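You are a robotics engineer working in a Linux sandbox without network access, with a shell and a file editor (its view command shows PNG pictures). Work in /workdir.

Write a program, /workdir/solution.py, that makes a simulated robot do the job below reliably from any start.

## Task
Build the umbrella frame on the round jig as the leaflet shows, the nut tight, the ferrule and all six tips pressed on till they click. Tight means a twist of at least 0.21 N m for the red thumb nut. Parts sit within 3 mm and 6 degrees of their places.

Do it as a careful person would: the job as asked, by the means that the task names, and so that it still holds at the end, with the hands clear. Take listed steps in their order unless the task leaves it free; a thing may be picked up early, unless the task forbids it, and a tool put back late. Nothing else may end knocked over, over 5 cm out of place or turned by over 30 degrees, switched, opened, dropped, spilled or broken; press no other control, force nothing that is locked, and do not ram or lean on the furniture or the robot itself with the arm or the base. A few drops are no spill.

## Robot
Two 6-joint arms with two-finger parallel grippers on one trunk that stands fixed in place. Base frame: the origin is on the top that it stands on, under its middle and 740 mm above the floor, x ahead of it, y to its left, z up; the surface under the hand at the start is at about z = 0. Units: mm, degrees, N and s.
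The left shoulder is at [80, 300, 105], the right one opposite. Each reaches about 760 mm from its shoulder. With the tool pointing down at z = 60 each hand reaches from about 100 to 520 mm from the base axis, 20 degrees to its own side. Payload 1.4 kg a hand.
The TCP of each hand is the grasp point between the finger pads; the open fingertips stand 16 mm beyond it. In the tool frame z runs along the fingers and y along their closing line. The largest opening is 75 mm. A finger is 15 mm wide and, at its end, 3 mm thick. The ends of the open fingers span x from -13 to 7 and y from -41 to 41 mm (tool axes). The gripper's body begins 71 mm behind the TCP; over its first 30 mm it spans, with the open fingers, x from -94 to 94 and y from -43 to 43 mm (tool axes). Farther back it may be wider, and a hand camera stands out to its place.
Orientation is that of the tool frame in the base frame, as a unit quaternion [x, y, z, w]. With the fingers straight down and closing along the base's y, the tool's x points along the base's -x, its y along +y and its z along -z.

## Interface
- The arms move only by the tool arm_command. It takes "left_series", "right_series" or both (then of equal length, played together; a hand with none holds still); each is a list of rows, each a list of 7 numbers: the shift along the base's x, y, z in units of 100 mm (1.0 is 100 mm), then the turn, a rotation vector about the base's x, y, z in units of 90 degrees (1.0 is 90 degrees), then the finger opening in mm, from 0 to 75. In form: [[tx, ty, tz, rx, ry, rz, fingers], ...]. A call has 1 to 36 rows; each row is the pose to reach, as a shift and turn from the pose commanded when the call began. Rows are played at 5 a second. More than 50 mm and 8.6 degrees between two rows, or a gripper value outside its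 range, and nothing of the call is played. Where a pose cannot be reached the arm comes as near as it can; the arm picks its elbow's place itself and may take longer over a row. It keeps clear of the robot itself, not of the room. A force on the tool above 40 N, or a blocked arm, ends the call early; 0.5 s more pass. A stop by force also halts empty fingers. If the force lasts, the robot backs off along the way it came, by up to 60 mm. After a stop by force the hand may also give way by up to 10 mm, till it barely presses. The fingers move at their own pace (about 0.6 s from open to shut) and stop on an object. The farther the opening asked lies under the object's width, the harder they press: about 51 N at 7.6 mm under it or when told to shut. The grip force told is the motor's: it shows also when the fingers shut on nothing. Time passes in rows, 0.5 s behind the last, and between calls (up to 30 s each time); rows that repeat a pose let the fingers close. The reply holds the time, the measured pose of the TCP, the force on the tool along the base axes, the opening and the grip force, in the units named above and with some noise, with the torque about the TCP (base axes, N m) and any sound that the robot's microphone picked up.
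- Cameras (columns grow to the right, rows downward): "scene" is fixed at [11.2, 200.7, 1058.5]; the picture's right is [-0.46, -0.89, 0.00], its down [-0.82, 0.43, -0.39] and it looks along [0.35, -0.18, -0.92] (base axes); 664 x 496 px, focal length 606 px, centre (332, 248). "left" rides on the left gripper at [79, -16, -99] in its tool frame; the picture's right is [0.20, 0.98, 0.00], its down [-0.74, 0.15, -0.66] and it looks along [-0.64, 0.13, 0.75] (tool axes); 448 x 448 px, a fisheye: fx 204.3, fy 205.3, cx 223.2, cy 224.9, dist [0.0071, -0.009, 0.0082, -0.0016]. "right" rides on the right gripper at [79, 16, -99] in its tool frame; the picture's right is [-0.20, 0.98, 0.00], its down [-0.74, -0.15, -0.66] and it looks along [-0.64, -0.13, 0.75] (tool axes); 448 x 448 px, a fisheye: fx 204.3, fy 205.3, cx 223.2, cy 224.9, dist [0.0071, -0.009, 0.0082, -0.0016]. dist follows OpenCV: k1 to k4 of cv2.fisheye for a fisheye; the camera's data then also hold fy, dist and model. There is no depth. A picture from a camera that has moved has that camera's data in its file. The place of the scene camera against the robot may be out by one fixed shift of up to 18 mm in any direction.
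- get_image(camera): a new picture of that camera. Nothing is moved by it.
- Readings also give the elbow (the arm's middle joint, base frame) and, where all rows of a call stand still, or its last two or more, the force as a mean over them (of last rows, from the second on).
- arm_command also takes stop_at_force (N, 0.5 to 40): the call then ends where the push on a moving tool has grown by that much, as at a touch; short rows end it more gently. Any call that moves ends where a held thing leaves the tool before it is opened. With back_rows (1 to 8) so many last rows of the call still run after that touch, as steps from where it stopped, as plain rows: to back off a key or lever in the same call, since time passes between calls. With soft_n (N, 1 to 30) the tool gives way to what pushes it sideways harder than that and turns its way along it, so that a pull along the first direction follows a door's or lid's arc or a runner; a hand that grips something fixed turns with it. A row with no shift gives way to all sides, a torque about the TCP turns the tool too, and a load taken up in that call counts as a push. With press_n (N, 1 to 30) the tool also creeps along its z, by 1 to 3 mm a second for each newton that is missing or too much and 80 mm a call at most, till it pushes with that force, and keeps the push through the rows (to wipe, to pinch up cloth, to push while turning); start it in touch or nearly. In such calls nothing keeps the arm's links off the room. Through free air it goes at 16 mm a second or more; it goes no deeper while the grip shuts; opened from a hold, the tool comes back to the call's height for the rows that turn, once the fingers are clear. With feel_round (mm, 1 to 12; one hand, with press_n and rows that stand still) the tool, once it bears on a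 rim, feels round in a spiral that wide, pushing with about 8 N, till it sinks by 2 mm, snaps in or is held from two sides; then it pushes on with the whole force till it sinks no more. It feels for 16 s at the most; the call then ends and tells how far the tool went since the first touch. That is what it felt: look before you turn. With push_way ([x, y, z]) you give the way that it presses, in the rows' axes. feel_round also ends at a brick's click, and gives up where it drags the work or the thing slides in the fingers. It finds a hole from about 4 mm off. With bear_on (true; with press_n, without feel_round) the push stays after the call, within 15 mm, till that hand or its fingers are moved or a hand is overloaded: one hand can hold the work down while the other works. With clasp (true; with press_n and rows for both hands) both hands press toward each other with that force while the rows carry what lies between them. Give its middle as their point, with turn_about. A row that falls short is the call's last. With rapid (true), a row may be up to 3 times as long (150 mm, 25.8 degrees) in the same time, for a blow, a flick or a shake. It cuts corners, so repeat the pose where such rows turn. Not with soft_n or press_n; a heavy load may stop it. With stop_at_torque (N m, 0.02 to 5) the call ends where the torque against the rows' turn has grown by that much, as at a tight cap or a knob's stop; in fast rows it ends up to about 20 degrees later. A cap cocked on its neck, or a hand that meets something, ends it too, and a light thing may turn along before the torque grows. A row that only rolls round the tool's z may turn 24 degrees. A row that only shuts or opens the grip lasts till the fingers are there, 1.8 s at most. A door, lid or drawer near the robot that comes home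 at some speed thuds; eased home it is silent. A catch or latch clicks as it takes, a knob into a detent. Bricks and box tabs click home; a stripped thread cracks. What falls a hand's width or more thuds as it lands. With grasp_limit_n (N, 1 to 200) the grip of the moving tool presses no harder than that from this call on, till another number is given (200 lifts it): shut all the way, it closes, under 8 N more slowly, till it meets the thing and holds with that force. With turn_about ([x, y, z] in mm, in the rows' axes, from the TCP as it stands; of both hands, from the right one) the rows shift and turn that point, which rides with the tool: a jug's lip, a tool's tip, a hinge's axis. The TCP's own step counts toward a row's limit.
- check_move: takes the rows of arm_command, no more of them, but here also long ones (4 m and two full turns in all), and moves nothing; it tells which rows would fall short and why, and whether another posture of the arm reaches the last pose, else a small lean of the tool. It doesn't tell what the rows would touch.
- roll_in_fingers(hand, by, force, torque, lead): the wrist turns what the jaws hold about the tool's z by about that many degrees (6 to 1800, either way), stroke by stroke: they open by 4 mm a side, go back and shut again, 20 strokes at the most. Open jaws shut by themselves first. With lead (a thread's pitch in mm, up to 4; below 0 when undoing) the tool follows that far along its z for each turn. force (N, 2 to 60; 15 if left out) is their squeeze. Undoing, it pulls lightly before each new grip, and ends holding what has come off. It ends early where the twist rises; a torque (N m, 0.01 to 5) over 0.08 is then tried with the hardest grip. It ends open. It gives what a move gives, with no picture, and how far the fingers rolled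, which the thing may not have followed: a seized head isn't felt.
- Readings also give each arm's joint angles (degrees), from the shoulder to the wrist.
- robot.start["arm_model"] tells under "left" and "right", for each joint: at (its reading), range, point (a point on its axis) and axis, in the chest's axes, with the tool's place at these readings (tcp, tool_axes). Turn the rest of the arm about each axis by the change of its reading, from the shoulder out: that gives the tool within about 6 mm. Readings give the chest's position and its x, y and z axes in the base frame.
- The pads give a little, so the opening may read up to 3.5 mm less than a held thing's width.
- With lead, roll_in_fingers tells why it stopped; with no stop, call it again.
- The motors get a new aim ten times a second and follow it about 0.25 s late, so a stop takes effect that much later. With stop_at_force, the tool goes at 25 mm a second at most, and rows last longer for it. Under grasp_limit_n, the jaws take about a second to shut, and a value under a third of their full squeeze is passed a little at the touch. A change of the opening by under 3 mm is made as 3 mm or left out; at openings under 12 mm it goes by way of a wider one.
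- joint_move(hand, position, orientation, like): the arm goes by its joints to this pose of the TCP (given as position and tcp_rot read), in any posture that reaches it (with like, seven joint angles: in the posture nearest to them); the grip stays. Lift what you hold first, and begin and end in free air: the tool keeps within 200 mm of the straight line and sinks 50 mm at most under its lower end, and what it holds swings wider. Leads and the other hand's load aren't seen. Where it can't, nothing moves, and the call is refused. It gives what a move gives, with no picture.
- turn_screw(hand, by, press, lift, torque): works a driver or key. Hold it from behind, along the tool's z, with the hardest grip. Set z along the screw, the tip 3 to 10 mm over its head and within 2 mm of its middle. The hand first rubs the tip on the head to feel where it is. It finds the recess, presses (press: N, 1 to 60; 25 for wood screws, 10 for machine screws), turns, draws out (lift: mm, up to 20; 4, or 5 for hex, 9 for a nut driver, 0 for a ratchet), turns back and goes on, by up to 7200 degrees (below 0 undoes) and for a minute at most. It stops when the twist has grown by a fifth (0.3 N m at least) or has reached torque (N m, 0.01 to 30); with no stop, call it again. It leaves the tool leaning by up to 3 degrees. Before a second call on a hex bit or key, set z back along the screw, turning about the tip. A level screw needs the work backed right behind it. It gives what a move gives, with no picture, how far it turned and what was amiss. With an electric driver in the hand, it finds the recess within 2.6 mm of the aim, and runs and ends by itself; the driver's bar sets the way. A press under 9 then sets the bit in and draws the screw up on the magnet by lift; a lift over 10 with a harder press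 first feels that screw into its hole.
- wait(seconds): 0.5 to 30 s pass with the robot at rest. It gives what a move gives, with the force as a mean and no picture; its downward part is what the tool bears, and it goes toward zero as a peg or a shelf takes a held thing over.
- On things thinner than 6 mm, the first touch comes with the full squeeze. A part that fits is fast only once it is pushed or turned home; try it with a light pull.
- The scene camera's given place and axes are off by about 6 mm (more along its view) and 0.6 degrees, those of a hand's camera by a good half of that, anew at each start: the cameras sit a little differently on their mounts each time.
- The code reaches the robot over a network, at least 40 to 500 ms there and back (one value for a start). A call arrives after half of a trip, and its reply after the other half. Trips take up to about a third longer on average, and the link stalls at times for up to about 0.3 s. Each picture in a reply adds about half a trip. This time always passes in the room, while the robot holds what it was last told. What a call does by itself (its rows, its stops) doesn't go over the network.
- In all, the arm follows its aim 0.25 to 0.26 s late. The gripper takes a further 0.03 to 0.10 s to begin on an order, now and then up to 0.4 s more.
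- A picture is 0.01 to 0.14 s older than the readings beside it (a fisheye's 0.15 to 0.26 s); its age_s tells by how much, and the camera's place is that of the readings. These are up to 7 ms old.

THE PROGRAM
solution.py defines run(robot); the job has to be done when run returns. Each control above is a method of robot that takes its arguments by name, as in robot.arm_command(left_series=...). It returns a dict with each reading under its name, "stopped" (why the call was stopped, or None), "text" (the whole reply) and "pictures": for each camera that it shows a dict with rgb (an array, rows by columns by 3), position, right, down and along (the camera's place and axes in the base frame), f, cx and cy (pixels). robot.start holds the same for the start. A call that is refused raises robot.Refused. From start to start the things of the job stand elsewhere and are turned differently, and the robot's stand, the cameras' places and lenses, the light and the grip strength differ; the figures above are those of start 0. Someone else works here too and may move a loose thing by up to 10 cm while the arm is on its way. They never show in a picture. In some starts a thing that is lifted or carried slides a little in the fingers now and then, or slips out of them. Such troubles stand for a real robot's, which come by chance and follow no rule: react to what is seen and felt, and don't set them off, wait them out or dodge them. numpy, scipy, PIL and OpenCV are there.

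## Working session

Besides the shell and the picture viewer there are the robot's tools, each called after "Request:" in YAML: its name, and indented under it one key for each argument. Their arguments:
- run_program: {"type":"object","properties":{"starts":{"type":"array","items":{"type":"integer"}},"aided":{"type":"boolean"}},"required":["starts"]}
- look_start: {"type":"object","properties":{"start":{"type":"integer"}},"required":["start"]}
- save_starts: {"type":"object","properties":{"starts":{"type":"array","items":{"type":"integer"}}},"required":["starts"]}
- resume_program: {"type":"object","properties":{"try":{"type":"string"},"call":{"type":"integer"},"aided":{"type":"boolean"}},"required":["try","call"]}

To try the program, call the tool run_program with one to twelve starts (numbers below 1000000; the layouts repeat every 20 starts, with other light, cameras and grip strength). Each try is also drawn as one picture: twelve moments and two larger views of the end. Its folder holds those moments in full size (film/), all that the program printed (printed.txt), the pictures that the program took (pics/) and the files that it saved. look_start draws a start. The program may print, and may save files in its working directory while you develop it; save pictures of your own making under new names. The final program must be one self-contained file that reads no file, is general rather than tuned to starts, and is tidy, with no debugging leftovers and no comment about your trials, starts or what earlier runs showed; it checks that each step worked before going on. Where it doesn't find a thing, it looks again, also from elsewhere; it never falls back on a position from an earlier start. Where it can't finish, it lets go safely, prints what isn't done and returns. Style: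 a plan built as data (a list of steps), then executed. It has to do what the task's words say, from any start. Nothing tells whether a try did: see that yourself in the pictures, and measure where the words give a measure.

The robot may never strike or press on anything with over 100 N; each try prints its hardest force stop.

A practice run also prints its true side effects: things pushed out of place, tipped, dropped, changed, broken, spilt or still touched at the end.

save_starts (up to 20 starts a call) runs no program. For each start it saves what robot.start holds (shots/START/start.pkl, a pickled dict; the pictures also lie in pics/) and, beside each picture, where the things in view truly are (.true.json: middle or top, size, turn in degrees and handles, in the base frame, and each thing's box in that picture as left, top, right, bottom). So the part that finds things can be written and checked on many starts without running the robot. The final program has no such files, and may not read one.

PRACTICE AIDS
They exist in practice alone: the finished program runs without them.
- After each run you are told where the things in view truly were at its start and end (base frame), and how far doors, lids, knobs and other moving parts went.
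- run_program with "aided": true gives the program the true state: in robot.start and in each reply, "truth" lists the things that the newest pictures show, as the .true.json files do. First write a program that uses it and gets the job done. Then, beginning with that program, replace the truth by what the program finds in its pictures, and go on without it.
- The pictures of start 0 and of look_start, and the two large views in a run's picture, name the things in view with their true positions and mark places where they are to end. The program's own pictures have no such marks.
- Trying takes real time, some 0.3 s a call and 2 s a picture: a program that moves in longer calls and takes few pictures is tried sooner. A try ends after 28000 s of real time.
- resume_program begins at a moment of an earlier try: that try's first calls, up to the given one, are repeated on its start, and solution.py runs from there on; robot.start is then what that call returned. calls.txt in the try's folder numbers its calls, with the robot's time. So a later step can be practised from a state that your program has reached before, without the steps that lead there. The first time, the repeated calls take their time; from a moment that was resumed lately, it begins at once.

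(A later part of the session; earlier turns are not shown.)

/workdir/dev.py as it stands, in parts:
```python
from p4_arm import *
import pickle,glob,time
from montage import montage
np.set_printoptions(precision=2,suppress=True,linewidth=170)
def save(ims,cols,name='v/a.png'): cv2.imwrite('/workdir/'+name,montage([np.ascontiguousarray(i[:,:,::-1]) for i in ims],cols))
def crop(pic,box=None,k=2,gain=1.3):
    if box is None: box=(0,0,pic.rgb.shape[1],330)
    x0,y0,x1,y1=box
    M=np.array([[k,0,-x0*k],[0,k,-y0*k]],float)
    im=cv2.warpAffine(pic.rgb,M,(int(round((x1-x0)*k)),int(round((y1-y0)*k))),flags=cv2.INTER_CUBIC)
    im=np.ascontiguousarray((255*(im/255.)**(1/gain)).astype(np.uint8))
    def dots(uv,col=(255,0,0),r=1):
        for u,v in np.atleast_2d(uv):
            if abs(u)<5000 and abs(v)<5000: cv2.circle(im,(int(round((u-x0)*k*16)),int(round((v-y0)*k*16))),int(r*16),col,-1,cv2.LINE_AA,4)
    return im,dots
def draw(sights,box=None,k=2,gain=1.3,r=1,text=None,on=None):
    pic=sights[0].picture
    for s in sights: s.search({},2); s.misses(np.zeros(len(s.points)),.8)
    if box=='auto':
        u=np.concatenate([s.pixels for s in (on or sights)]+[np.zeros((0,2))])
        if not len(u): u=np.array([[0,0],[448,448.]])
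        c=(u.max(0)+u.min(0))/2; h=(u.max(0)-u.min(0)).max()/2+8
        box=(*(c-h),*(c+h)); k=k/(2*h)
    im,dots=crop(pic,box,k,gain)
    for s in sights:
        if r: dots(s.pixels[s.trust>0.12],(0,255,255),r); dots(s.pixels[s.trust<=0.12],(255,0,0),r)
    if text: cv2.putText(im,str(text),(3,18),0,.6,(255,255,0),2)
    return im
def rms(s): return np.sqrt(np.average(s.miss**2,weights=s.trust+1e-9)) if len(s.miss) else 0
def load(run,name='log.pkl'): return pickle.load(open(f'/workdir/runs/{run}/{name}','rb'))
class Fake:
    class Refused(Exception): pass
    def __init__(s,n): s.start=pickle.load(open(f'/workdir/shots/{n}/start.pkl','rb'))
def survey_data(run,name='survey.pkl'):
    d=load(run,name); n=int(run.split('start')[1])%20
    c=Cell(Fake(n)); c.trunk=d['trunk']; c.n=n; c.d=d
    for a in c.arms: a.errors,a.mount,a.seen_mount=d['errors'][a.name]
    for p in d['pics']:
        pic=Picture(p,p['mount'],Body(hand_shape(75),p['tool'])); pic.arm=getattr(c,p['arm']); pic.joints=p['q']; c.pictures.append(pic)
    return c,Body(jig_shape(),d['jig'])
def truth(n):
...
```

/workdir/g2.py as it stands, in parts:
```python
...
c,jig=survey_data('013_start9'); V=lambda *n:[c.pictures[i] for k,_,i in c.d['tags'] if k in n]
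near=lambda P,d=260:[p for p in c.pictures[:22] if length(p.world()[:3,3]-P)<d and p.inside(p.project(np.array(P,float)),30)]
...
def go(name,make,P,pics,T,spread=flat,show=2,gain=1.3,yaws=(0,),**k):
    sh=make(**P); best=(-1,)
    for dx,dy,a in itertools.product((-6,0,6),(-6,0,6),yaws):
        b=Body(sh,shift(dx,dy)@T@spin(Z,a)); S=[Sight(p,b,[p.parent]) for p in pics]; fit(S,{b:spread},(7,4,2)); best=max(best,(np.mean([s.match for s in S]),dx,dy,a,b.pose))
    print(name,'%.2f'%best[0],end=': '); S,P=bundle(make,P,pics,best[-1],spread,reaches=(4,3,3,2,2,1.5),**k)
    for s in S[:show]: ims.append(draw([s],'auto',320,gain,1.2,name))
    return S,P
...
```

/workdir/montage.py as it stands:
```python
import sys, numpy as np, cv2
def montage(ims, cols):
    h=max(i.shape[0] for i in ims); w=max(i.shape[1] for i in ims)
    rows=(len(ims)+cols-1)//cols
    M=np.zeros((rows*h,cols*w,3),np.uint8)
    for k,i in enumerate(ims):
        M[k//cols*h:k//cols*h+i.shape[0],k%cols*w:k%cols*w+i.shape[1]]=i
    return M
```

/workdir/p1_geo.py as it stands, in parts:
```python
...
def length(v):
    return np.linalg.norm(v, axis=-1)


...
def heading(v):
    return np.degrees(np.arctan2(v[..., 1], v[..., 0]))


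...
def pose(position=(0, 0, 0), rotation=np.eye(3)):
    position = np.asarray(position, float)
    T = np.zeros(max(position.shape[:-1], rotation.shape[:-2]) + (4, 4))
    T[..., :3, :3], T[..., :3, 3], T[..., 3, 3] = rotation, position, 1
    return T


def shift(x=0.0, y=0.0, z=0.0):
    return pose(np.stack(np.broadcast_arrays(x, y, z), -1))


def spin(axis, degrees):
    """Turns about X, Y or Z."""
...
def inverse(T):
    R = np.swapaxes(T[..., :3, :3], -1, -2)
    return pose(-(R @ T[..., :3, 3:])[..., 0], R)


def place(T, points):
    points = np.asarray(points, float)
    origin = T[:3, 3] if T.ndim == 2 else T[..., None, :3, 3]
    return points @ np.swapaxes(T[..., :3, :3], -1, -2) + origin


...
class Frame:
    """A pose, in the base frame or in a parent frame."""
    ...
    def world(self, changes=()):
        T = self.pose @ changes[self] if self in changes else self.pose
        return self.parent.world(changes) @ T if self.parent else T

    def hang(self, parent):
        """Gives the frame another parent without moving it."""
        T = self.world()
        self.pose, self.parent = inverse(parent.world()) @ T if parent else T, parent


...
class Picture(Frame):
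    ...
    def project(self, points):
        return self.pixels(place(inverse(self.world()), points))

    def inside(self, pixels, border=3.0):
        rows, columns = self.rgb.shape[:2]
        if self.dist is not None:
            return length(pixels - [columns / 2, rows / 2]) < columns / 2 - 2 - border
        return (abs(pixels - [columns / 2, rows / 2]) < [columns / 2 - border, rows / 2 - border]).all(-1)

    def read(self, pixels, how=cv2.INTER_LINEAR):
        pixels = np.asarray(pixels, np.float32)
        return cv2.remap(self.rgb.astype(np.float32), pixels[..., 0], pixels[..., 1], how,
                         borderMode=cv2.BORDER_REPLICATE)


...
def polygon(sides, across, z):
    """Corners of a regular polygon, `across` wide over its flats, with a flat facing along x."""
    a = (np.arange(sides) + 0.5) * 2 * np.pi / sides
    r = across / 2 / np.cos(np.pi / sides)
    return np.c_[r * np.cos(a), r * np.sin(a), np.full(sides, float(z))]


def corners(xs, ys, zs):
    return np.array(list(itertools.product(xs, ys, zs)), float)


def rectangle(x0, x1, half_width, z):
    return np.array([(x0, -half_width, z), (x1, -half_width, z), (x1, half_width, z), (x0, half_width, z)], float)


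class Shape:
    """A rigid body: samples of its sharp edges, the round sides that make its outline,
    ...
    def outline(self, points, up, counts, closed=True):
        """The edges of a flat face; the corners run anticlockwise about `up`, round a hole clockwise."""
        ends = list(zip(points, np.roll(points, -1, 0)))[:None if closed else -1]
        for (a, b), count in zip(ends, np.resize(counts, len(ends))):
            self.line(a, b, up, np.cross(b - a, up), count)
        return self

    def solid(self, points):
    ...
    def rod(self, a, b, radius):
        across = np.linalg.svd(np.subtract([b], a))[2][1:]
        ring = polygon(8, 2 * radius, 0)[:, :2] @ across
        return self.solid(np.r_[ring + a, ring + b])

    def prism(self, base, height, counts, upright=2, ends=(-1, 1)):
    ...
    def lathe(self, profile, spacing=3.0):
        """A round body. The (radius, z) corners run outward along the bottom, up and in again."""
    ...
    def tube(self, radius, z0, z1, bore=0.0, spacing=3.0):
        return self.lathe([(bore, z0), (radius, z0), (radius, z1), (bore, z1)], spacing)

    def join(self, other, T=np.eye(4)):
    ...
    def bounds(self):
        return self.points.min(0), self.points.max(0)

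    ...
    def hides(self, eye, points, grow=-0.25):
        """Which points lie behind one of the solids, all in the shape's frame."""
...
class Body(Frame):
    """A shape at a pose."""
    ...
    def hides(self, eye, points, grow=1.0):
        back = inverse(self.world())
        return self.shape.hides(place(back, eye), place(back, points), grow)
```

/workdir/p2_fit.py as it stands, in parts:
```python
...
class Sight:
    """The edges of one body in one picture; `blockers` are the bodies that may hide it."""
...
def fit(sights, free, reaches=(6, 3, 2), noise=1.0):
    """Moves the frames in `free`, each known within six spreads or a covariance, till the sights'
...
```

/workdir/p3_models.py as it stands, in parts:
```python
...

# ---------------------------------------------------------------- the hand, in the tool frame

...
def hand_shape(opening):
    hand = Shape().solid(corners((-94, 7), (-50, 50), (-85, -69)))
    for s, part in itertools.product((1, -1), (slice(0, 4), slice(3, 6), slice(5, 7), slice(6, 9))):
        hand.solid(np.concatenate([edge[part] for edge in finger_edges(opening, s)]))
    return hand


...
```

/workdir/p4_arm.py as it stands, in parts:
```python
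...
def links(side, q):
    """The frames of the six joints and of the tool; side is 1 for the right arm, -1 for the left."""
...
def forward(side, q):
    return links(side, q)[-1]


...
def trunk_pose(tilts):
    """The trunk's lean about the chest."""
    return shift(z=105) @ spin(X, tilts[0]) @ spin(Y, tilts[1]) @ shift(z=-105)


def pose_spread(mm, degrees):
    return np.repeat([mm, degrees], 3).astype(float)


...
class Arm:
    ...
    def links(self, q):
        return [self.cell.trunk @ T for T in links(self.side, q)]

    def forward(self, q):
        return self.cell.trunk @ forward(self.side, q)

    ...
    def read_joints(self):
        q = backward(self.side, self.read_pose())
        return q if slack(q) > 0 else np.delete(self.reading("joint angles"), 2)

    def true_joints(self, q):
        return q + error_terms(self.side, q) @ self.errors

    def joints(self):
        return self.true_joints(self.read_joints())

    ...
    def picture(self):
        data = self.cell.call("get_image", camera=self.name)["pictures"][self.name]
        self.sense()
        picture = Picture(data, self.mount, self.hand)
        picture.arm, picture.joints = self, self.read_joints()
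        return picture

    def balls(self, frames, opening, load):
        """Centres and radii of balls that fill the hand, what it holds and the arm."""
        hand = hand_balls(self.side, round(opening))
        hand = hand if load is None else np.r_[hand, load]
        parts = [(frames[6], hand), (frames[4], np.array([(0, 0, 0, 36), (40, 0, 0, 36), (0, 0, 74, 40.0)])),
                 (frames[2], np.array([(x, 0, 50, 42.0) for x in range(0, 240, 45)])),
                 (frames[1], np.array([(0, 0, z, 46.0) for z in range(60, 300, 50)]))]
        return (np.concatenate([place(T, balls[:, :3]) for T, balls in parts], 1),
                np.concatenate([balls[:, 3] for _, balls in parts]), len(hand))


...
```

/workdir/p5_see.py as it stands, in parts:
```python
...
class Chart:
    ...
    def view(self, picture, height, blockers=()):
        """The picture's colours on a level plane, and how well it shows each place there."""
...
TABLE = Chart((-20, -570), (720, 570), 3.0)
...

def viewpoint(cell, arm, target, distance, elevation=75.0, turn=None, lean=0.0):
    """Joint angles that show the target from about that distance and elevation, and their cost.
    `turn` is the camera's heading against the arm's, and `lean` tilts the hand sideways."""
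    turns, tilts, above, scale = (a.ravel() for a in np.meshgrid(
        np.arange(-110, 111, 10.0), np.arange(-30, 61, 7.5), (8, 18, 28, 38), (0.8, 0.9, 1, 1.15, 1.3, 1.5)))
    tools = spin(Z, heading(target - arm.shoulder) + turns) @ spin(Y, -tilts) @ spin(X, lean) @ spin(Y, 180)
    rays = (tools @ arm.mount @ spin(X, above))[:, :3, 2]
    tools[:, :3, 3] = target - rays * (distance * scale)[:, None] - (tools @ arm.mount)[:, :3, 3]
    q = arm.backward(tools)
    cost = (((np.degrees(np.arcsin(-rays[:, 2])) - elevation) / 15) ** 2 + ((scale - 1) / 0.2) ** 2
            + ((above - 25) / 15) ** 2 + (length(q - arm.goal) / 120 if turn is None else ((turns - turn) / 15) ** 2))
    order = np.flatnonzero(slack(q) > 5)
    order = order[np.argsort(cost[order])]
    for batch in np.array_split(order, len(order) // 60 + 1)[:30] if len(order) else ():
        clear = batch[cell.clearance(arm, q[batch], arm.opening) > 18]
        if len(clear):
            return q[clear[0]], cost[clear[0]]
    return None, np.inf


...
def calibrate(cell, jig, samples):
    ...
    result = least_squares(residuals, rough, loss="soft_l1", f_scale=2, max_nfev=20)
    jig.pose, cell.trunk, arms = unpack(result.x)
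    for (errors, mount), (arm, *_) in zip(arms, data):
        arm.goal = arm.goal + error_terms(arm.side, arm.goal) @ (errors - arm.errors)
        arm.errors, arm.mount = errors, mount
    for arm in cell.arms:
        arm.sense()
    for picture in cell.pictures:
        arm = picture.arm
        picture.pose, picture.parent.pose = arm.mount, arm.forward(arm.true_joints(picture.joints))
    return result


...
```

View /workdir/v/a.png

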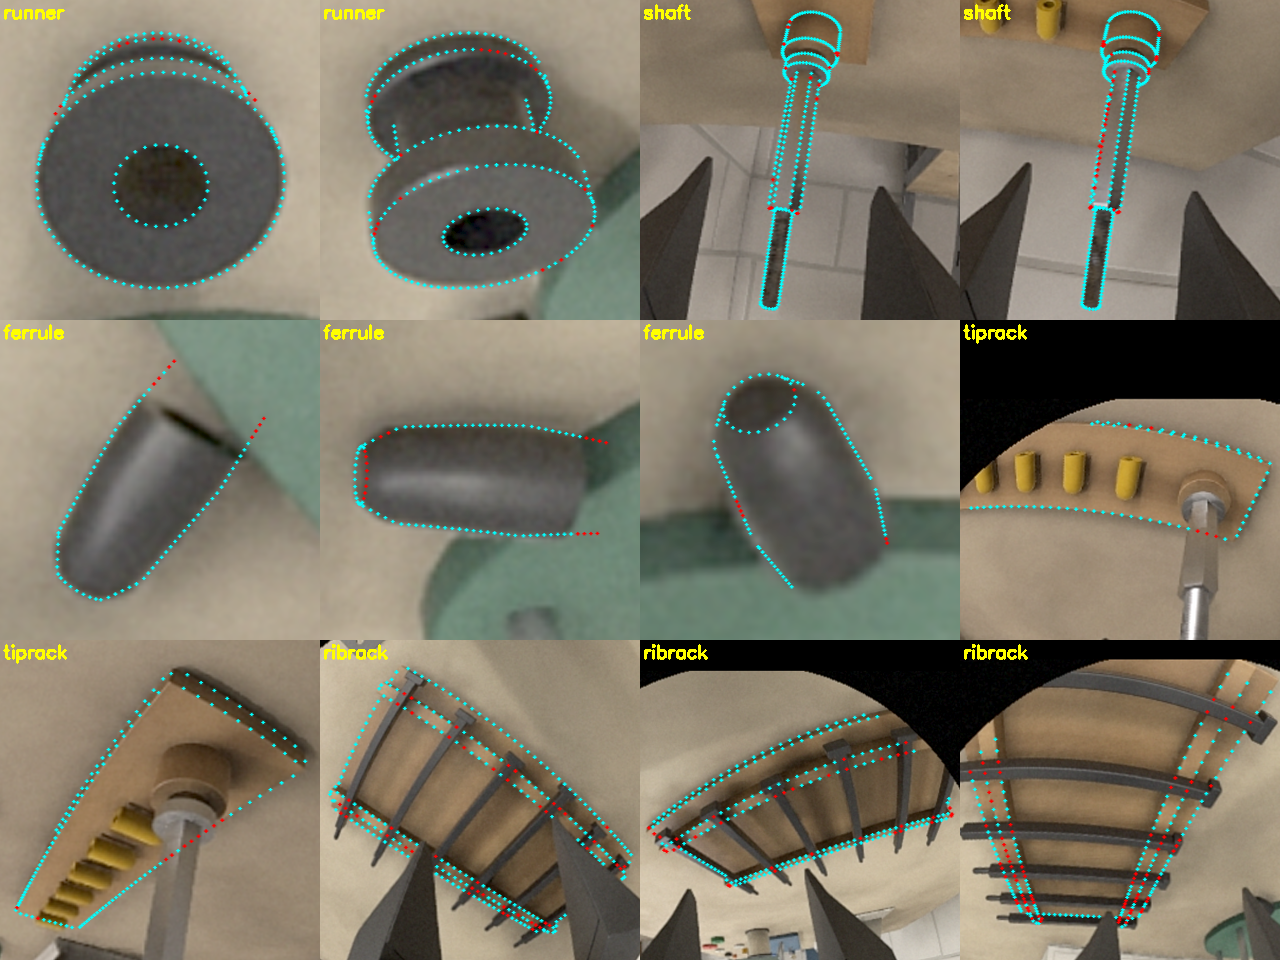

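```bash
cd /workdir; export OMP_NUM_THREADS=1; cat > g4.py <<'E'
from g2 import *
fer=lambda r,h,b,r1,r2,r3:Shape().lathe([(b,0),(r,0),(r1,11),(r2,h-4.5),(r3,h),(0,h)],1.)
go('ferrule',fer,dict(r=8,h=28,b=5,r1=7.7,r2=6.6,r3=4),V('ferrule')+near([274,-218,8],250),shift(273.7,-204.5,7.7)@spin(Z,-93)@spin(Y,93),[1,3,3,10,3,0],show=4,gain=1.6)
def leaf(w,h,lean,z0):
    R=shift(z=z0)@spin(Y,lean); s=Shape().outline(place(R,[(0,-w,0),(0,-w,h),(0,w,h),(0,w,0)]),R[:3,:3]@-X,40).solid(place(R,corners((0,2),(-w,w),(0,h)))); s.edges[:,3]+=R[:3,:3]@X*0; return s
for lean in (20,30,40):
    S,P=go('leaf',leaf,dict(w=210,h=300,lean=lean,z0=3),[p for p in c.pictures if p.inside(p.project(np.array([550,-175,120.])),60)][:14],shift(488,-175)@spin(Z,1.6),[6,6,.01,0,0,1],show=0)
ims+=[draw([s],(0,0,448,448),320/448,1,1.) for s in S[:8]]
save(ims,4)
E
rm -f v/a.png; time python3 g4.py 2>&1 | tail -12 | cut -c1-250
```

```text
ferrule 0.86: r=7.71(0.09) h=27.35(0.17) b=4.59(0.33) r1=7.46(0.09) r2=6.55(0.09) r3=3.96(0.10) | at [ 273.03 -205.57    8.12] yaw 87.6 axis [-0.03 -0.99 -0.1 ]
leaf 0.54: w=210.96(0.37) h=302.38(0.59) lean=30.04(0.10) z0=4.09(0.54) | at [ 488.01 -175.15    0.  ] yaw 0.9 axis [ 0. -0.  1.]
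leaf 0.81: w=210.81(0.38) h=296.01(0.60) lean=30.02(0.10) z0=4.26(0.55) | at [ 487.81 -174.99    0.  ] yaw 0.9 axis [-0.  0.  1.]
leaf 0.60: w=211.22(0.39) h=288.86(0.63) lean=37.03(0.14) z0=5.22(0.56) | at [ 486.91 -175.8     0.  ] yaw 0.9 axis [-0. -0.  1.]
real	0m4.535s
user	0m4.307s
sys	0m0.134s
```

View /workdir/v/a.png

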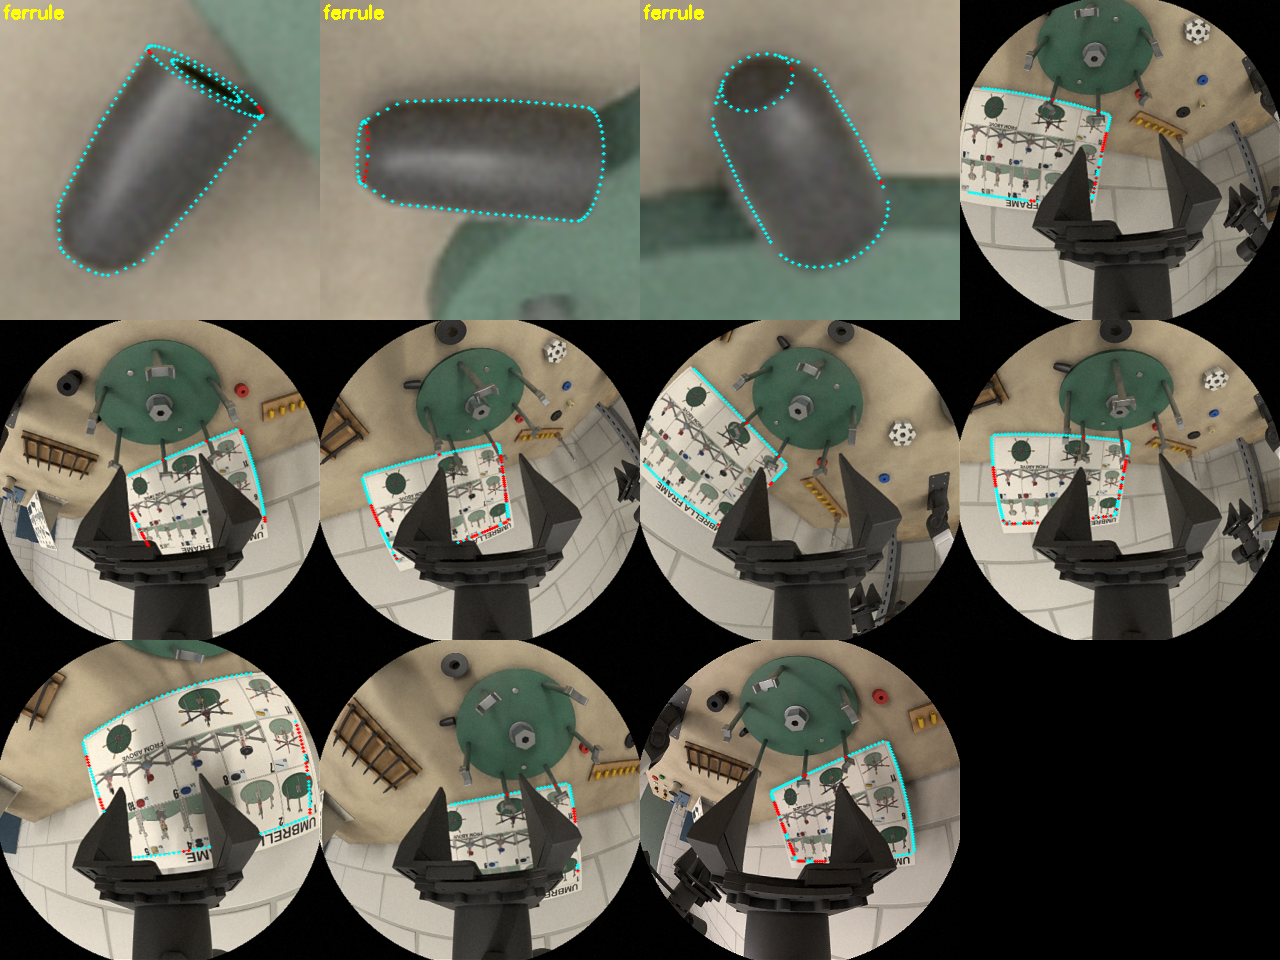

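```bash
cd /workdir; export OMP_NUM_THREADS=1
python3 - <<'E'
s=open('p3_models.py').read()
i=s.index('# ---------------------------------------------------------------- the hand')
new='''def leaflet_shape():
    lean = shift(z=4) @ spin(Y, 30)
    face = place(lean, [(0, 211, 340), (0, 211, 0), (0, -211, 0), (0, -211, 340)])
    sheet = Shape().outline(face, lean[:3, :3] @ -X, (20, 40, 20), closed=False)
    return sheet.solid(np.r_[face, corners((0, 175), (-211, 211), (0,))])


def rib_rack_shape():
    rack = Shape().prism(rectangle(-115, 115, 60, 0), 6, (30, 15), 1)
    for y in (-42, 42):
        rack.prism(rectangle(-115, 115, 4, 6) + y * Y, 10, (20, 1), 1, ends=(1,))
    return rack


def tip_rack_shape():
    return Shape().prism(rectangle(-30, 229, 30, 0), 10, (35, 10), 1).tube(14, 10, 28)


def shaft_shape():
    shaft = Shape().prism(polygon(6, 12, 0), 25, 2, 8, ends=(-1,)).tube(11, 25, 31, spacing=2)
    shaft.prism(polygon(6, 12, 31), 68, 2, 16, ends=(1,))
    return shaft.lathe([(0, 99), (3.85, 99), (3.85, 140), (3, 141), (0, 141)], 2)


def crown_shape():
    side = [(26, -15), (26, -3.4), (21, -3.4), (21, -6.4), (15.2, -6.4), (15.2, 6.4), (21, 6.4), (21, 3.4), (26, 3.4)]
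    top = place(spin(Z, np.arange(0, 360, 60)), np.c_[side, np.full(9, 16)]).reshape(-1, 3)
    crown = Shape().outline(top, Z, (4, 2, 1, 2, 4, 2, 1, 2, 4)).outline(polygon(6, 12.1, 16)[::-1], Z, 2)
    return crown.prism(polygon(6, 52, 0), 16, 8, 4, ends=(-1,))


def rib_shape():
    side = np.array([(0, -6, -4), (4.8, -6, -4), (4.8, -3, -4), (120, -3, -4)])
    rib = Shape().prism(np.r_[side, side[::-1] * [1, -1, 1]], 8, (2, 1, 24, 2, 24, 1, 2, 5), 3)
    rib.solids = []
    rib.solid(corners((0, 4.8), (-6, 6), (-4, 4))).solid(corners((4.8, 120), (-3, 3), (-4, 4)))
    return rib.join(Shape().lathe([(0, 120), (2, 120), (2, 132), (1.3, 133), (0, 133)], 1.5), spin(Y, 90))


class Kind:
    """A sort of part. `fold` is its symmetry about z (0 if round), `rest` its pose on a level top."""

    def __init__(self, name, shape, colour, fold, rest=np.eye(4), bore=0.0):
        self.name, self.shape, self.colour, self.fold, self.rest, self.bore = name, shape, colour, fold, rest, bore
        self.turns = spin(Z, np.arange(0, 360, 360 / (fold or 24)))
        points = np.r_[shape.points, shape.edges[:, 0]]
        points = points[np.unique((points / 7).round(), axis=0, return_index=True)[1]]
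        self.balls = np.c_[points, np.ones(len(points))]


def ring(name, colour, radius, height, bore):
    return Kind(name, Shape().tube(radius, 0, height, bore, 2), colour, 0, bore=bore)


SHAFT = Kind("shaft", shaft_shape(), "steel", 6)
RUNNER = Kind("runner", Shape().lathe([(7.2, 0), (17, 0), (17, 5), (12.4, 5), (12.4, 24), (19, 24), (19, 32), (7.2, 32)], 2),
              "black", 0)
SPACER = ring("spacer", "cream", 10.5, 20, 7.2)
CROWN = Kind("crown", crown_shape(), "white", 6)
RIB = Kind("rib", rib_shape(), "black", 1, shift(-66.5, 0, 4))
COVER = ring("cover", "black", 25, 8, 4.4)
WASHER = ring("washer", "blue", 16, 8, 4.4)
NUT = ring("nut", "red", 13.7, 13, 4.2)
FERRULE = Kind("ferrule", Shape().lathe([(4.4, 0), (7.9, 0), (7.5, 11), (6.55, 23), (4, 27.6), (0, 27.6)], 1.5), "black", 0,
               shift(z=7.4) @ spin(Y, 92.5) @ shift(z=-13))
TIP = Kind("tip", Shape().lathe([(2.5, 0), (6, 0), (6, 20.5), (5.3, 23), (3.6, 25.1), (1, 26), (0, 26)], 1.5), "yellow", 0,
           shift(z=6) @ spin(Y, 90) @ shift(z=-13))
RIB_RACK = Kind("rib rack", rib_rack_shape(), "wood", 2)
TIP_RACK = Kind("tip rack", tip_rack_shape(), "wood", 1, shift(-99.5))


class Part(Body):
    def __init__(self, kind, pose, parent=None):
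        super().__init__(kind.shape, pose, parent)
        self.kind = kind


'''
open('p3_models.py','w').write(s[:i]+new+s[i:])
E
cat > k1.py <<'E'
from dev import *
from p5_see import *
c,jig=survey_data('013_start9')
P={'cover':[(353.9+15,233.9,8)],'washer':[(232+10,168.9,8)],'spacer':[(285+8.9,245.6,20),(285-8.9,245.6,20)],'nut':[(371.5+9,59,13)],'runner':[(182+13,-175.3,32)],'crown':[(160.5+10,38.8,16)],'ferrule':[(273,-218,13)],'tip':[(455,191.6,20)],'wood':[(435,230,10),(266,-404,6)],'green':[(260,-95,9)]}
for n,pts in P.items():
    out=[]
    for p in c.pictures:
        rgb,w=TABLE.view(p,0,[]) if not hasattr(p,'t') else (0,0)
        if not hasattr(p,'t'): p.t=np.median(rgb[w>0.02],0)
        for x in pts:
            x=np.array(x,float); u=p.project(x); e=p.world()[:3,3]
            if p.inside(u,10) and length(e-x)<300 and (e-x)[2]/length(e-x)>.5 and not p.parent.hides(e,x[None],3)[0] and not jig.hides(e,x[None]+Z*2,1)[0]:
                l=np.log((p.read(u[None,None])[0,0]+4)/(p.t+4)); out.append((l.mean(),l[0]-l[1],l[2]-l[1]))
    print(n,len(out),np.percentile(out,[10,50,90],axis=0).T.ravel())
print(np.percentile([p.t for p in c.pictures],[0,10,50,90,100],axis=0))
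E
python3 k1.py
```

```text
cover 9 [-1.15 -1.04 -0.83 -0.13 -0.1  -0.05  0.14  0.17  0.21]
washer 6 [-0.53 -0.28 -0.15 -0.55 -0.52 -0.38  0.62  0.68  0.7 ]
spacer 19 [-0.12  0.31  0.43 -0.06 -0.03 -0.   -0.14 -0.08 -0.03]
nut 11 [-0.55 -0.46 -0.38  0.9   0.97  1.03  0.03  0.07  0.09]
runner 9 [-1.19 -0.94 -0.52 -0.11 -0.09 -0.    0.13  0.17  0.2 ]
crown 4 [ 0.25  0.46  0.58 -0.09 -0.08 -0.07  0.12  0.14  0.15]
ferrule 10 [-0.99 -0.95 -0.8  -0.12 -0.09 -0.05  0.12  0.16  0.19]
tip 9 [-0.42 -0.14 -0.03  0.11  0.13  0.15 -1.19 -1.14 -1.03]
wood 22 [-0.97 -0.41 -0.05 -0.02  0.13  0.17 -0.24 -0.18 -0.02]
green 17 [-0.58 -0.42 -0.21 -0.46 -0.43 -0.35 -0.02  0.01  0.03]
[[ 78.45  77.05  52.37]
 [110.41  94.62  76.25]
 [128.27 112.19  91.39]
 [151.11 134.86 110.39]
 [187.46 172.44 141.96]]
```

```bash
cd /workdir; export OMP_NUM_THREADS=1; python3 - <<'E'
s=open('p5_see.py').read()
i=s.index('def viewpoint')
s='''from p4_arm import *


# ---------------------------------------------------------------- finding things

# Lowest and highest brightness, redness and blueness against the table (logarithms), and the softness of these bounds.
COLOURS = {"black": [(-9, -0.22, 0.03), (-0.7, 0.02, 0.35), (0.3, 0.1, 0.12)],
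           "blue": [(-9, -9, 0.4), (9, -0.25, 9), (1, 0.15, 0.2)],
           "cream": [(0.4, -0.12, -0.3), (9, 0.04, -0.06), (0.8, 0.1, 0.15)],
           "green": [(-9, -9, -0.15), (9, -0.25, 0.2), (1, 0.12, 0.1)],
           "red": [(-9, 0.55, -0.3), (9, 9, 0.3), (1, 0.25, 0.2)],
           "white": [(0.25, -0.2, 0.1), (9, 0, 0.3), (0.5, 0.1, 0.1)],
           "wood": [(-1.5, 0.1, -0.45), (0.1, 0.3, -0.13), (0.2, 0.1, 0.12)],
           "yellow": [(-9, -0.1, -9), (9, 0.35, -0.7), (1, 0.15, 0.3)]}


def grid(low, high, step, height=0.0):
    x, y = np.meshgrid(*(np.arange(a, b, step) for a, b in zip(low, high)), indexing="ij")
    return np.stack([x, y, np.full_like(x, height, float)], -1)


def view_quality(picture, points, blockers=()):
    """How well the picture shows these points; zero where it does not."""
    eye = picture.world()[:3, 3]
    far = length(points - eye)
    steep = (eye[2] - points[..., 2]) / far
    seen = picture.inside(picture.project(points), 4) & (steep > 0.3) & (far < 520)
    for body in [*picture.robot, *blockers]:
        seen[seen] = ~body.hides(eye, points[seen], 2.5)
    return seen * (steep * 200 / np.maximum(far, 150)) ** 2


def tinted(picture, colour):
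    """For each pixel, how much it has that colour."""
    if picture.tints is None:
        points = grid((0, -560), (700, 560), 14)
        weights = view_quality(picture, points)
        logs = np.log(picture.rgb.astype(np.float32) + 4)
        tints = np.stack([logs.mean(2), logs[..., 0] - logs[..., 1], logs[..., 2] - logs[..., 1]], -1)
        u, v = picture.project(points[weights > 0]).astype(int).T
        picture.tints = tints - np.median(tints[v, u] if len(u) > 20 else tints.reshape(-1, 3), 0)
    low, high, soft = np.array(COLOURS[colour], np.float32)
    return np.clip(1 - np.maximum(low - picture.tints, picture.tints - high) / soft, 0, 1).prod(2)


def chart(pictures, colour, low, high, step, height, blockers):
    """A map of a colour on a level plane: the sums over the pictures of its share times weight, and of the weight."""
    points, coarse = grid(low, high, step, height), grid(np.add(low, step), np.add(high, step), 3 * step, height)
    total, weights = np.zeros((2,) + points.shape[:2], np.float32)
    for picture in pictures:
        weight = view_quality(picture, coarse, blockers).repeat(3, 0).repeat(3, 1)[:len(points), :points.shape[1]] ** 2
        pixels = np.zeros(points.shape[:2] + (2,), np.float32)
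        pixels[weight > 0] = picture.project(points[weight > 0])
        total += weight * cv2.remap(tinted(picture, colour), pixels[..., 0], pixels[..., 1], cv2.INTER_LINEAR)
        weights += weight
    return total, weights


def footprint(shape, T, bore, step):
    """Masks of a shape from above and of the ground around it."""
    half = int(length(place(T, shape.points)[:, :2]).max() / step + 9 / step) + 2
    cells = grid([-half * step] * 2, [(half + 0.5) * step] * 2, step, -50)
    gaps = np.full(cells.shape[:2], np.inf)
    for planes, *_ in shape.solids:
        flat = place(T, shape.points[(shape.points @ planes[:, :3].T + planes[:, 3]).max(1) < 0.01])[:, :2]
        edges = ConvexHull(flat).equations
        gaps = np.minimum(gaps, (cells[..., :2] @ edges[:, :2].T + edges[:, 2]).max(2))
    hole = length(cells[..., :2]) < bore
    return ((gaps < 0) & ~hole).astype(np.float32), ((gaps > 1.5) & (gaps < 8) | hole).astype(np.float32)


def suspects(kind, pictures, low, high, floor, blockers, count, rest=None, yaws=None):
    """Poses at which the colours suggest a thing of this kind, the likeliest first."""
    rest = kind.rest if rest is None else rest
    extent = place(rest, kind.shape.points)
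    step = 4.0 if np.ptp(extent[:, :2], axis=0).min() > 55 else 2.0
    height = floor + extent[:, 2].max() * (0.95 if kind.bore else 0.6 if step < 4 else 0.4)
    total, weights = chart(pictures, kind.colour, np.subtract(low, 30), np.add(high, 30), step, height, blockers)
    if yaws is None:
        upright = abs(rest[2, 2]) > 0.9
        turn = 360 / max(kind.fold, 1) if upright else 360
        yaws = [0] if upright and not kind.fold else np.arange(0, turn, min(20, 330 / np.ptp(extent[:, 0])))
    scores = []
    for yaw in yaws:
        means = [cv2.filter2D(total, -1, mask, borderType=cv2.BORDER_CONSTANT)
                 / (cv2.filter2D(weights, -1, mask, borderType=cv2.BORDER_CONSTANT) + 0.002 * mask.sum())
                 for mask in footprint(kind.shape, spin(Z, yaw) @ rest, kind.bore, step)]
        scores.append(means[0] - means[1])
    best, score = np.argmax(scores, 0), np.max(scores, 0)
    places = grid(np.subtract(low, 30), np.add(high, 30), step, floor)
    score[((places[..., :2] < low) | (places[..., :2] > high)).any(2)] = 0
    found = []
    for _ in range(count):
        cell = np.unravel_index(score.argmax(), score.shape)
        if score[cell] > 0.1:
            found.append((score[cell], pose(places[cell]) @ spin(Z, yaws[best[cell]]) @ rest))
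            score[length(places - places[cell]) < 14] = 0
    return found


def fit_on_top(part, picture, blockers, mm=4.0, degrees=8.0, reaches=(6, 4, 2, 2)):
    """Fits a thing that rests on a level top to one picture. Returns how well it matches."""
    stance = Frame(pose(part.pose[:3, 3] * 0 + place(part.pose, np.mean(part.shape.bounds, 0))))
    part.hang(stance)
    sight = Sight(picture, part, [*picture.robot, *blockers])
    fit([sight], {stance: (mm, mm, 0.7, 0.3, 0.3, degrees)}, reaches)
    part.hang(None)
    return sight.match


def best_views(pictures, point, blockers, count):
    quality = np.array([view_quality(picture, point[None], blockers)[0] for picture in pictures])
    return [pictures[i] for i in np.argsort(-quality)[:count] if quality[i] > 0.3 * quality.max()]


def confirm(kind, T, pictures, blockers):
    """The part near pose T that suits the best views, and how well it does."""
    views = best_views(pictures, place(T, np.mean(kind.shape.bounds, 0)), blockers, 3)
    middle = shift(*place(T, np.mean(kind.shape.bounds, 0)))
    ends = [T, middle @ spin(Z, 180) @ inverse(middle) @ T][:2 if kind in (RIB, TIP, FERRULE) else 1]
    tries = [(0, Part(kind, T))]
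    for start in ends if views else ():
        parts = [Part(kind, start) for _ in views]
        matches = [fit_on_top(part, view, blockers) for part, view in zip(parts, views)]
        tries.append((np.mean(sorted(matches)[-2:]), parts[int(np.argmax(matches * 0.9 ** np.arange(len(views))))]))
    return max(tries, key=lambda entry: entry[0])


TABLE_LOW, TABLE_HIGH = (10, -500), (680, 520)


def find_jig(picture, shape, yaws):
    """The jig as one picture shows it, with the share of its edges that were found."""
    total, weights = chart([picture], "green", (100, -400), (600, 300), 4.0, 9, ())
    radius = length(grid((-136, -136), (137, 137), 4.0))
    score = cv2.filter2D((total / (weights + 1e-9) - 0.4) * (weights > 0), -1,
                         (radius < 118) * 1.0 - (radius > 118) * (radius < 135), borderType=cv2.BORDER_CONSTANT)
    centre = grid((100, -400), (600, 300), 4.0)[np.unravel_index(score.argmax(), score.shape)]
    tries = []
    for yaw in yaws:
        jig = Body(shape, pose(centre) @ spin(Z, yaw))
        sight = Sight(picture, jig, [picture.parent])
        fit([sight], {jig: pose_spread(12, 3)}, (15, 11, 8, 5, 3, 2))
        tries.append((sight.match, jig))
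    return max(tries, key=lambda entry: entry[0])


'''+s[i:]
s=s.replace("part.pose[:3, 3] * 0 + ","")
s=s.replace('''        arm = picture.arm
        picture.pose, picture.parent.pose = arm.mount, arm.forward(arm.true_joints(picture.joints))
''','''        arm = picture.arm
        picture.pose, picture.parent.pose = arm.mount, arm.forward(arm.true_joints(picture.joints))
        picture.tints = None
''')
open('p5_see.py','w').write(s)
s=open('p4_arm.py').read()
s=s.replace('''        picture.arm, picture.joints = self, self.read_joints()
''','''        picture.arm, picture.joints, picture.tints = self, self.read_joints(), None
        other = self.cell.other(self)
        picture.robot = [self.hand, other.hand, self.cell.stand, *self.limbs(), *other.limbs()]
''')
s=s.replace('''    def balls(self, frames''','''    def limbs(self):
        frames = self.links(self.joints())
        return [Body(shape, frames[k]) for k, shape in LIMBS.items()]

    def balls(self, frames''')
s=s.replace('''

def pose_spread''','''

LIMBS = {1: Shape().rod((0, 0, 0), (0, 0, 300), 46), 2: Shape().rod((-30, 0, 50), (280, 0, 50), 42),
         6: Shape().rod((-44, 0, -85), (-44, 0, -200), 36)}


def pose_spread''').replace("shift(z=-105)\n\n\nLIMBS","shift(z=-105)\n\n\nLIMBS")
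open('p4_arm.py','w').write(s)
s=open('dev.py').read()
s=s.replace("pic.joints=p['q']; c.pictures","pic.joints=p['q']; pic.tints=None; a=pic.arm; o=c.other(a); qo=p.get('other',np.array([-15,-15,85,80,90,0.])); pic.robot=[pic.parent,Body(hand_shape(75),o.forward(qo)),c.stand]+[Body(sh,x.links(q)[k]) for x,q in ((a,p['q']),(o,qo)) for k,sh in LIMBS.items()]; c.pictures")
open('dev.py','w').write(s)
E
cat > d1.py <<'E'
from dev import *
from p5_see import *
import sys
for run in sys.argv[1:]:
    c,jig=survey_data(run); t=time.time(); P=c.pictures[:22]; print(run)
    best=(0,)
    for x,y in itertools.product(range(140,211,12),range(-120,121,40)):
        leaf=Body(leaflet_shape(),shift(*jig.pose[:2,3]+[x,y])); S=[Sight(p,leaf,[p.parent,jig]) for p in P[::3]]
        fit(S,{leaf:(10,25,.01,.01,.01,2)},(12,7,4)); best=max(best,(np.mean([s.match for s in S]),x,y,leaf))
    leaf=best[-1]; print('  leaf %.2f'%best[0],leaf.pose[:2,3]-jig.pose[:2,3],leaf.pose[:2,3],'%.1f'%heading(leaf.pose[:,0]),'%.1fs'%(time.time()-t)); B=[jig,leaf]
    for kind in (RIB_RACK,TIP_RACK,WASHER,NUT,CROWN,SPACER,COVER,RUNNER,FERRULE):
        t=time.time(); out=[]
        for sc,T in suspects(kind,P,TABLE_LOW,TABLE_HIGH,0,B,3):
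            m,part=confirm(kind,T,P,B); out.append((sc*m,sc,m,part))
        out.sort(key=lambda o:-o[0])
        print('  %-9s'%kind.name,' | '.join('%.2f %.2f (%.0f %.0f %.0f)'%(o[1],o[2],*o[3].pose[:2,3],heading(o[3].pose[:,2 if kind is FERRULE else 0])) for o in out),'%.1fs'%(time.time()-t))
        if out: B.append(out[0][3])
E
python3 d1.py 010_start0 010_start2 010_start11
```

```text
010_start0
  leaf 0.93 [178.21 115.77] [535.64  66.55] 0.7 2.1s
  rib rack  0.66 0.78 (451 -261 19) | 0.58 0.71 (436 -267 19) | 0.56 0.56 (482 -250 19) 2.0s
  tip rack  0.64 0.81 (470 347 -92) | 0.57 0.52 (470 369 -92) | 0.54 0.55 (469 330 -92) 3.5s
  washer    0.86 0.94 (478 -115 0) | 0.18 0.30 (473 -127 -0) | 0.25 0.00 (464 -106 0) 0.8s
  nut       0.78 0.95 (329 83 -0) | 0.13 0.26 (328 72 0) | 0.13 0.18 (312 82 0) 0.8s
  crown     0.61 0.00 (558 232 0) | 0.57 0.00 (558 246 0) | 0.54 0.00 (558 218 0) 1.1s
  spacer    0.53 0.92 (136 198 0) | 0.17 0.17 (15 -215 -0) | 0.14 0.18 (14 209 0) 0.9s
  cover     0.63 0.94 (181 13 0) | 0.46 0.42 (576 430 0) | 0.55 0.00 (442 -102 0) 0.8s
  runner    0.77 0.00 (76 382 0) | 0.60 0.00 (80 352 0) | 0.59 0.00 (78 366 0) 0.7s
  ferrule   0.79 0.98 (283 -284 -138) | 0.70 0.00 (87 351 94) | 0.70 0.00 (459 -111 -148) 1.8s
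010_start2
  leaf 0.94 [180.47  51.78] [532.9    8.57] 1.3 2.3s
  rib rack  0.53 0.80 (426 -354 32) | 0.49 0.78 (414 -362 32) | 0.48 0.72 (435 -349 32) 2.3s
  tip rack  0.61 0.73 (433 131 85) | 0.52 0.54 (451 349 -95) | 0.51 0.43 (455 383 -95) 4.4s
  washer    0.82 0.97 (114 17 0) | 0.17 0.29 (126 14 -0) | 0.17 0.28 (118 6 0) 1.0s
  nut       0.80 0.99 (99 -56 0) | 0.13 0.34 (95 -66 0) | 0.14 0.23 (100 -46 0) 1.0s
  crown     0.62 0.87 (153 163 5) | 0.61 0.00 (550 196 51) | 0.53 0.00 (556 -32 0) 1.1s
  spacer    0.36 0.88 (178 17 0) | 0.14 0.13 (14 -223 0) | 0.14 0.00 (552 -94 0) 1.1s
  cover     0.87 0.96 (291 125 0) | 0.66 0.64 (456 -136 -0) | 0.39 0.00 (530 -338 0) 1.0s
  runner    0.55 0.55 (69 -249 0) | 0.58 0.44 (283 122 0) | 0.54 0.00 (10 48 0) 1.1s
  ferrule   0.68 0.00 (79 -236 -66) | 0.63 0.00 (274 133 -90) | 0.62 0.00 (272 114 -19) 2.1s
010_start11
  leaf 0.71 [166.32 -34.6 ] [ 519.3  -149.26] 0.7 2.5s
  rib rack  0.66 0.87 (357 -357 171) | 0.55 0.73 (333 -353 171) | 0.55 0.66 (386 -361 171) 2.3s
  tip rack  0.57 0.90 (377 332 -89) | 0.47 0.72 (380 354 -89) | 0.47 0.65 (381 118 91) 4.0s
  washer    0.87 0.98 (293 190 0) | 0.14 0.62 (297 191 0) | 0.14 0.22 (280 189 -0) 0.8s
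  nut       0.82 0.97 (329 32 0) | 0.12 0.38 (339 33 0) | 0.12 0.20 (312 35 -0) 0.9s
  crown     0.54 0.98 (463 89 54) | 0.70 0.00 (544 -336 6) | 0.58 0.00 (544 -322 0) 1.3s
  spacer    0.41 0.91 (387 35 0) | 0.15 0.20 (4 -202 0) | 0.14 0.00 (70 394 0) 0.9s
  cover     0.77 0.99 (131 -138 0) | 0.75 0.00 (86 378 0) | 0.56 0.00 (82 250 0) 0.9s
  runner    0.64 0.31 (97 372 -0) | 0.53 0.00 (10 50 0) | 0.49 0.00 (24 52 0) 0.9s
  ferrule   0.65 1.00 (173 -358 -114) | 0.67 0.68 (102 350 -89) | 0.66 0.00 (102 356 71) 2.1s
```

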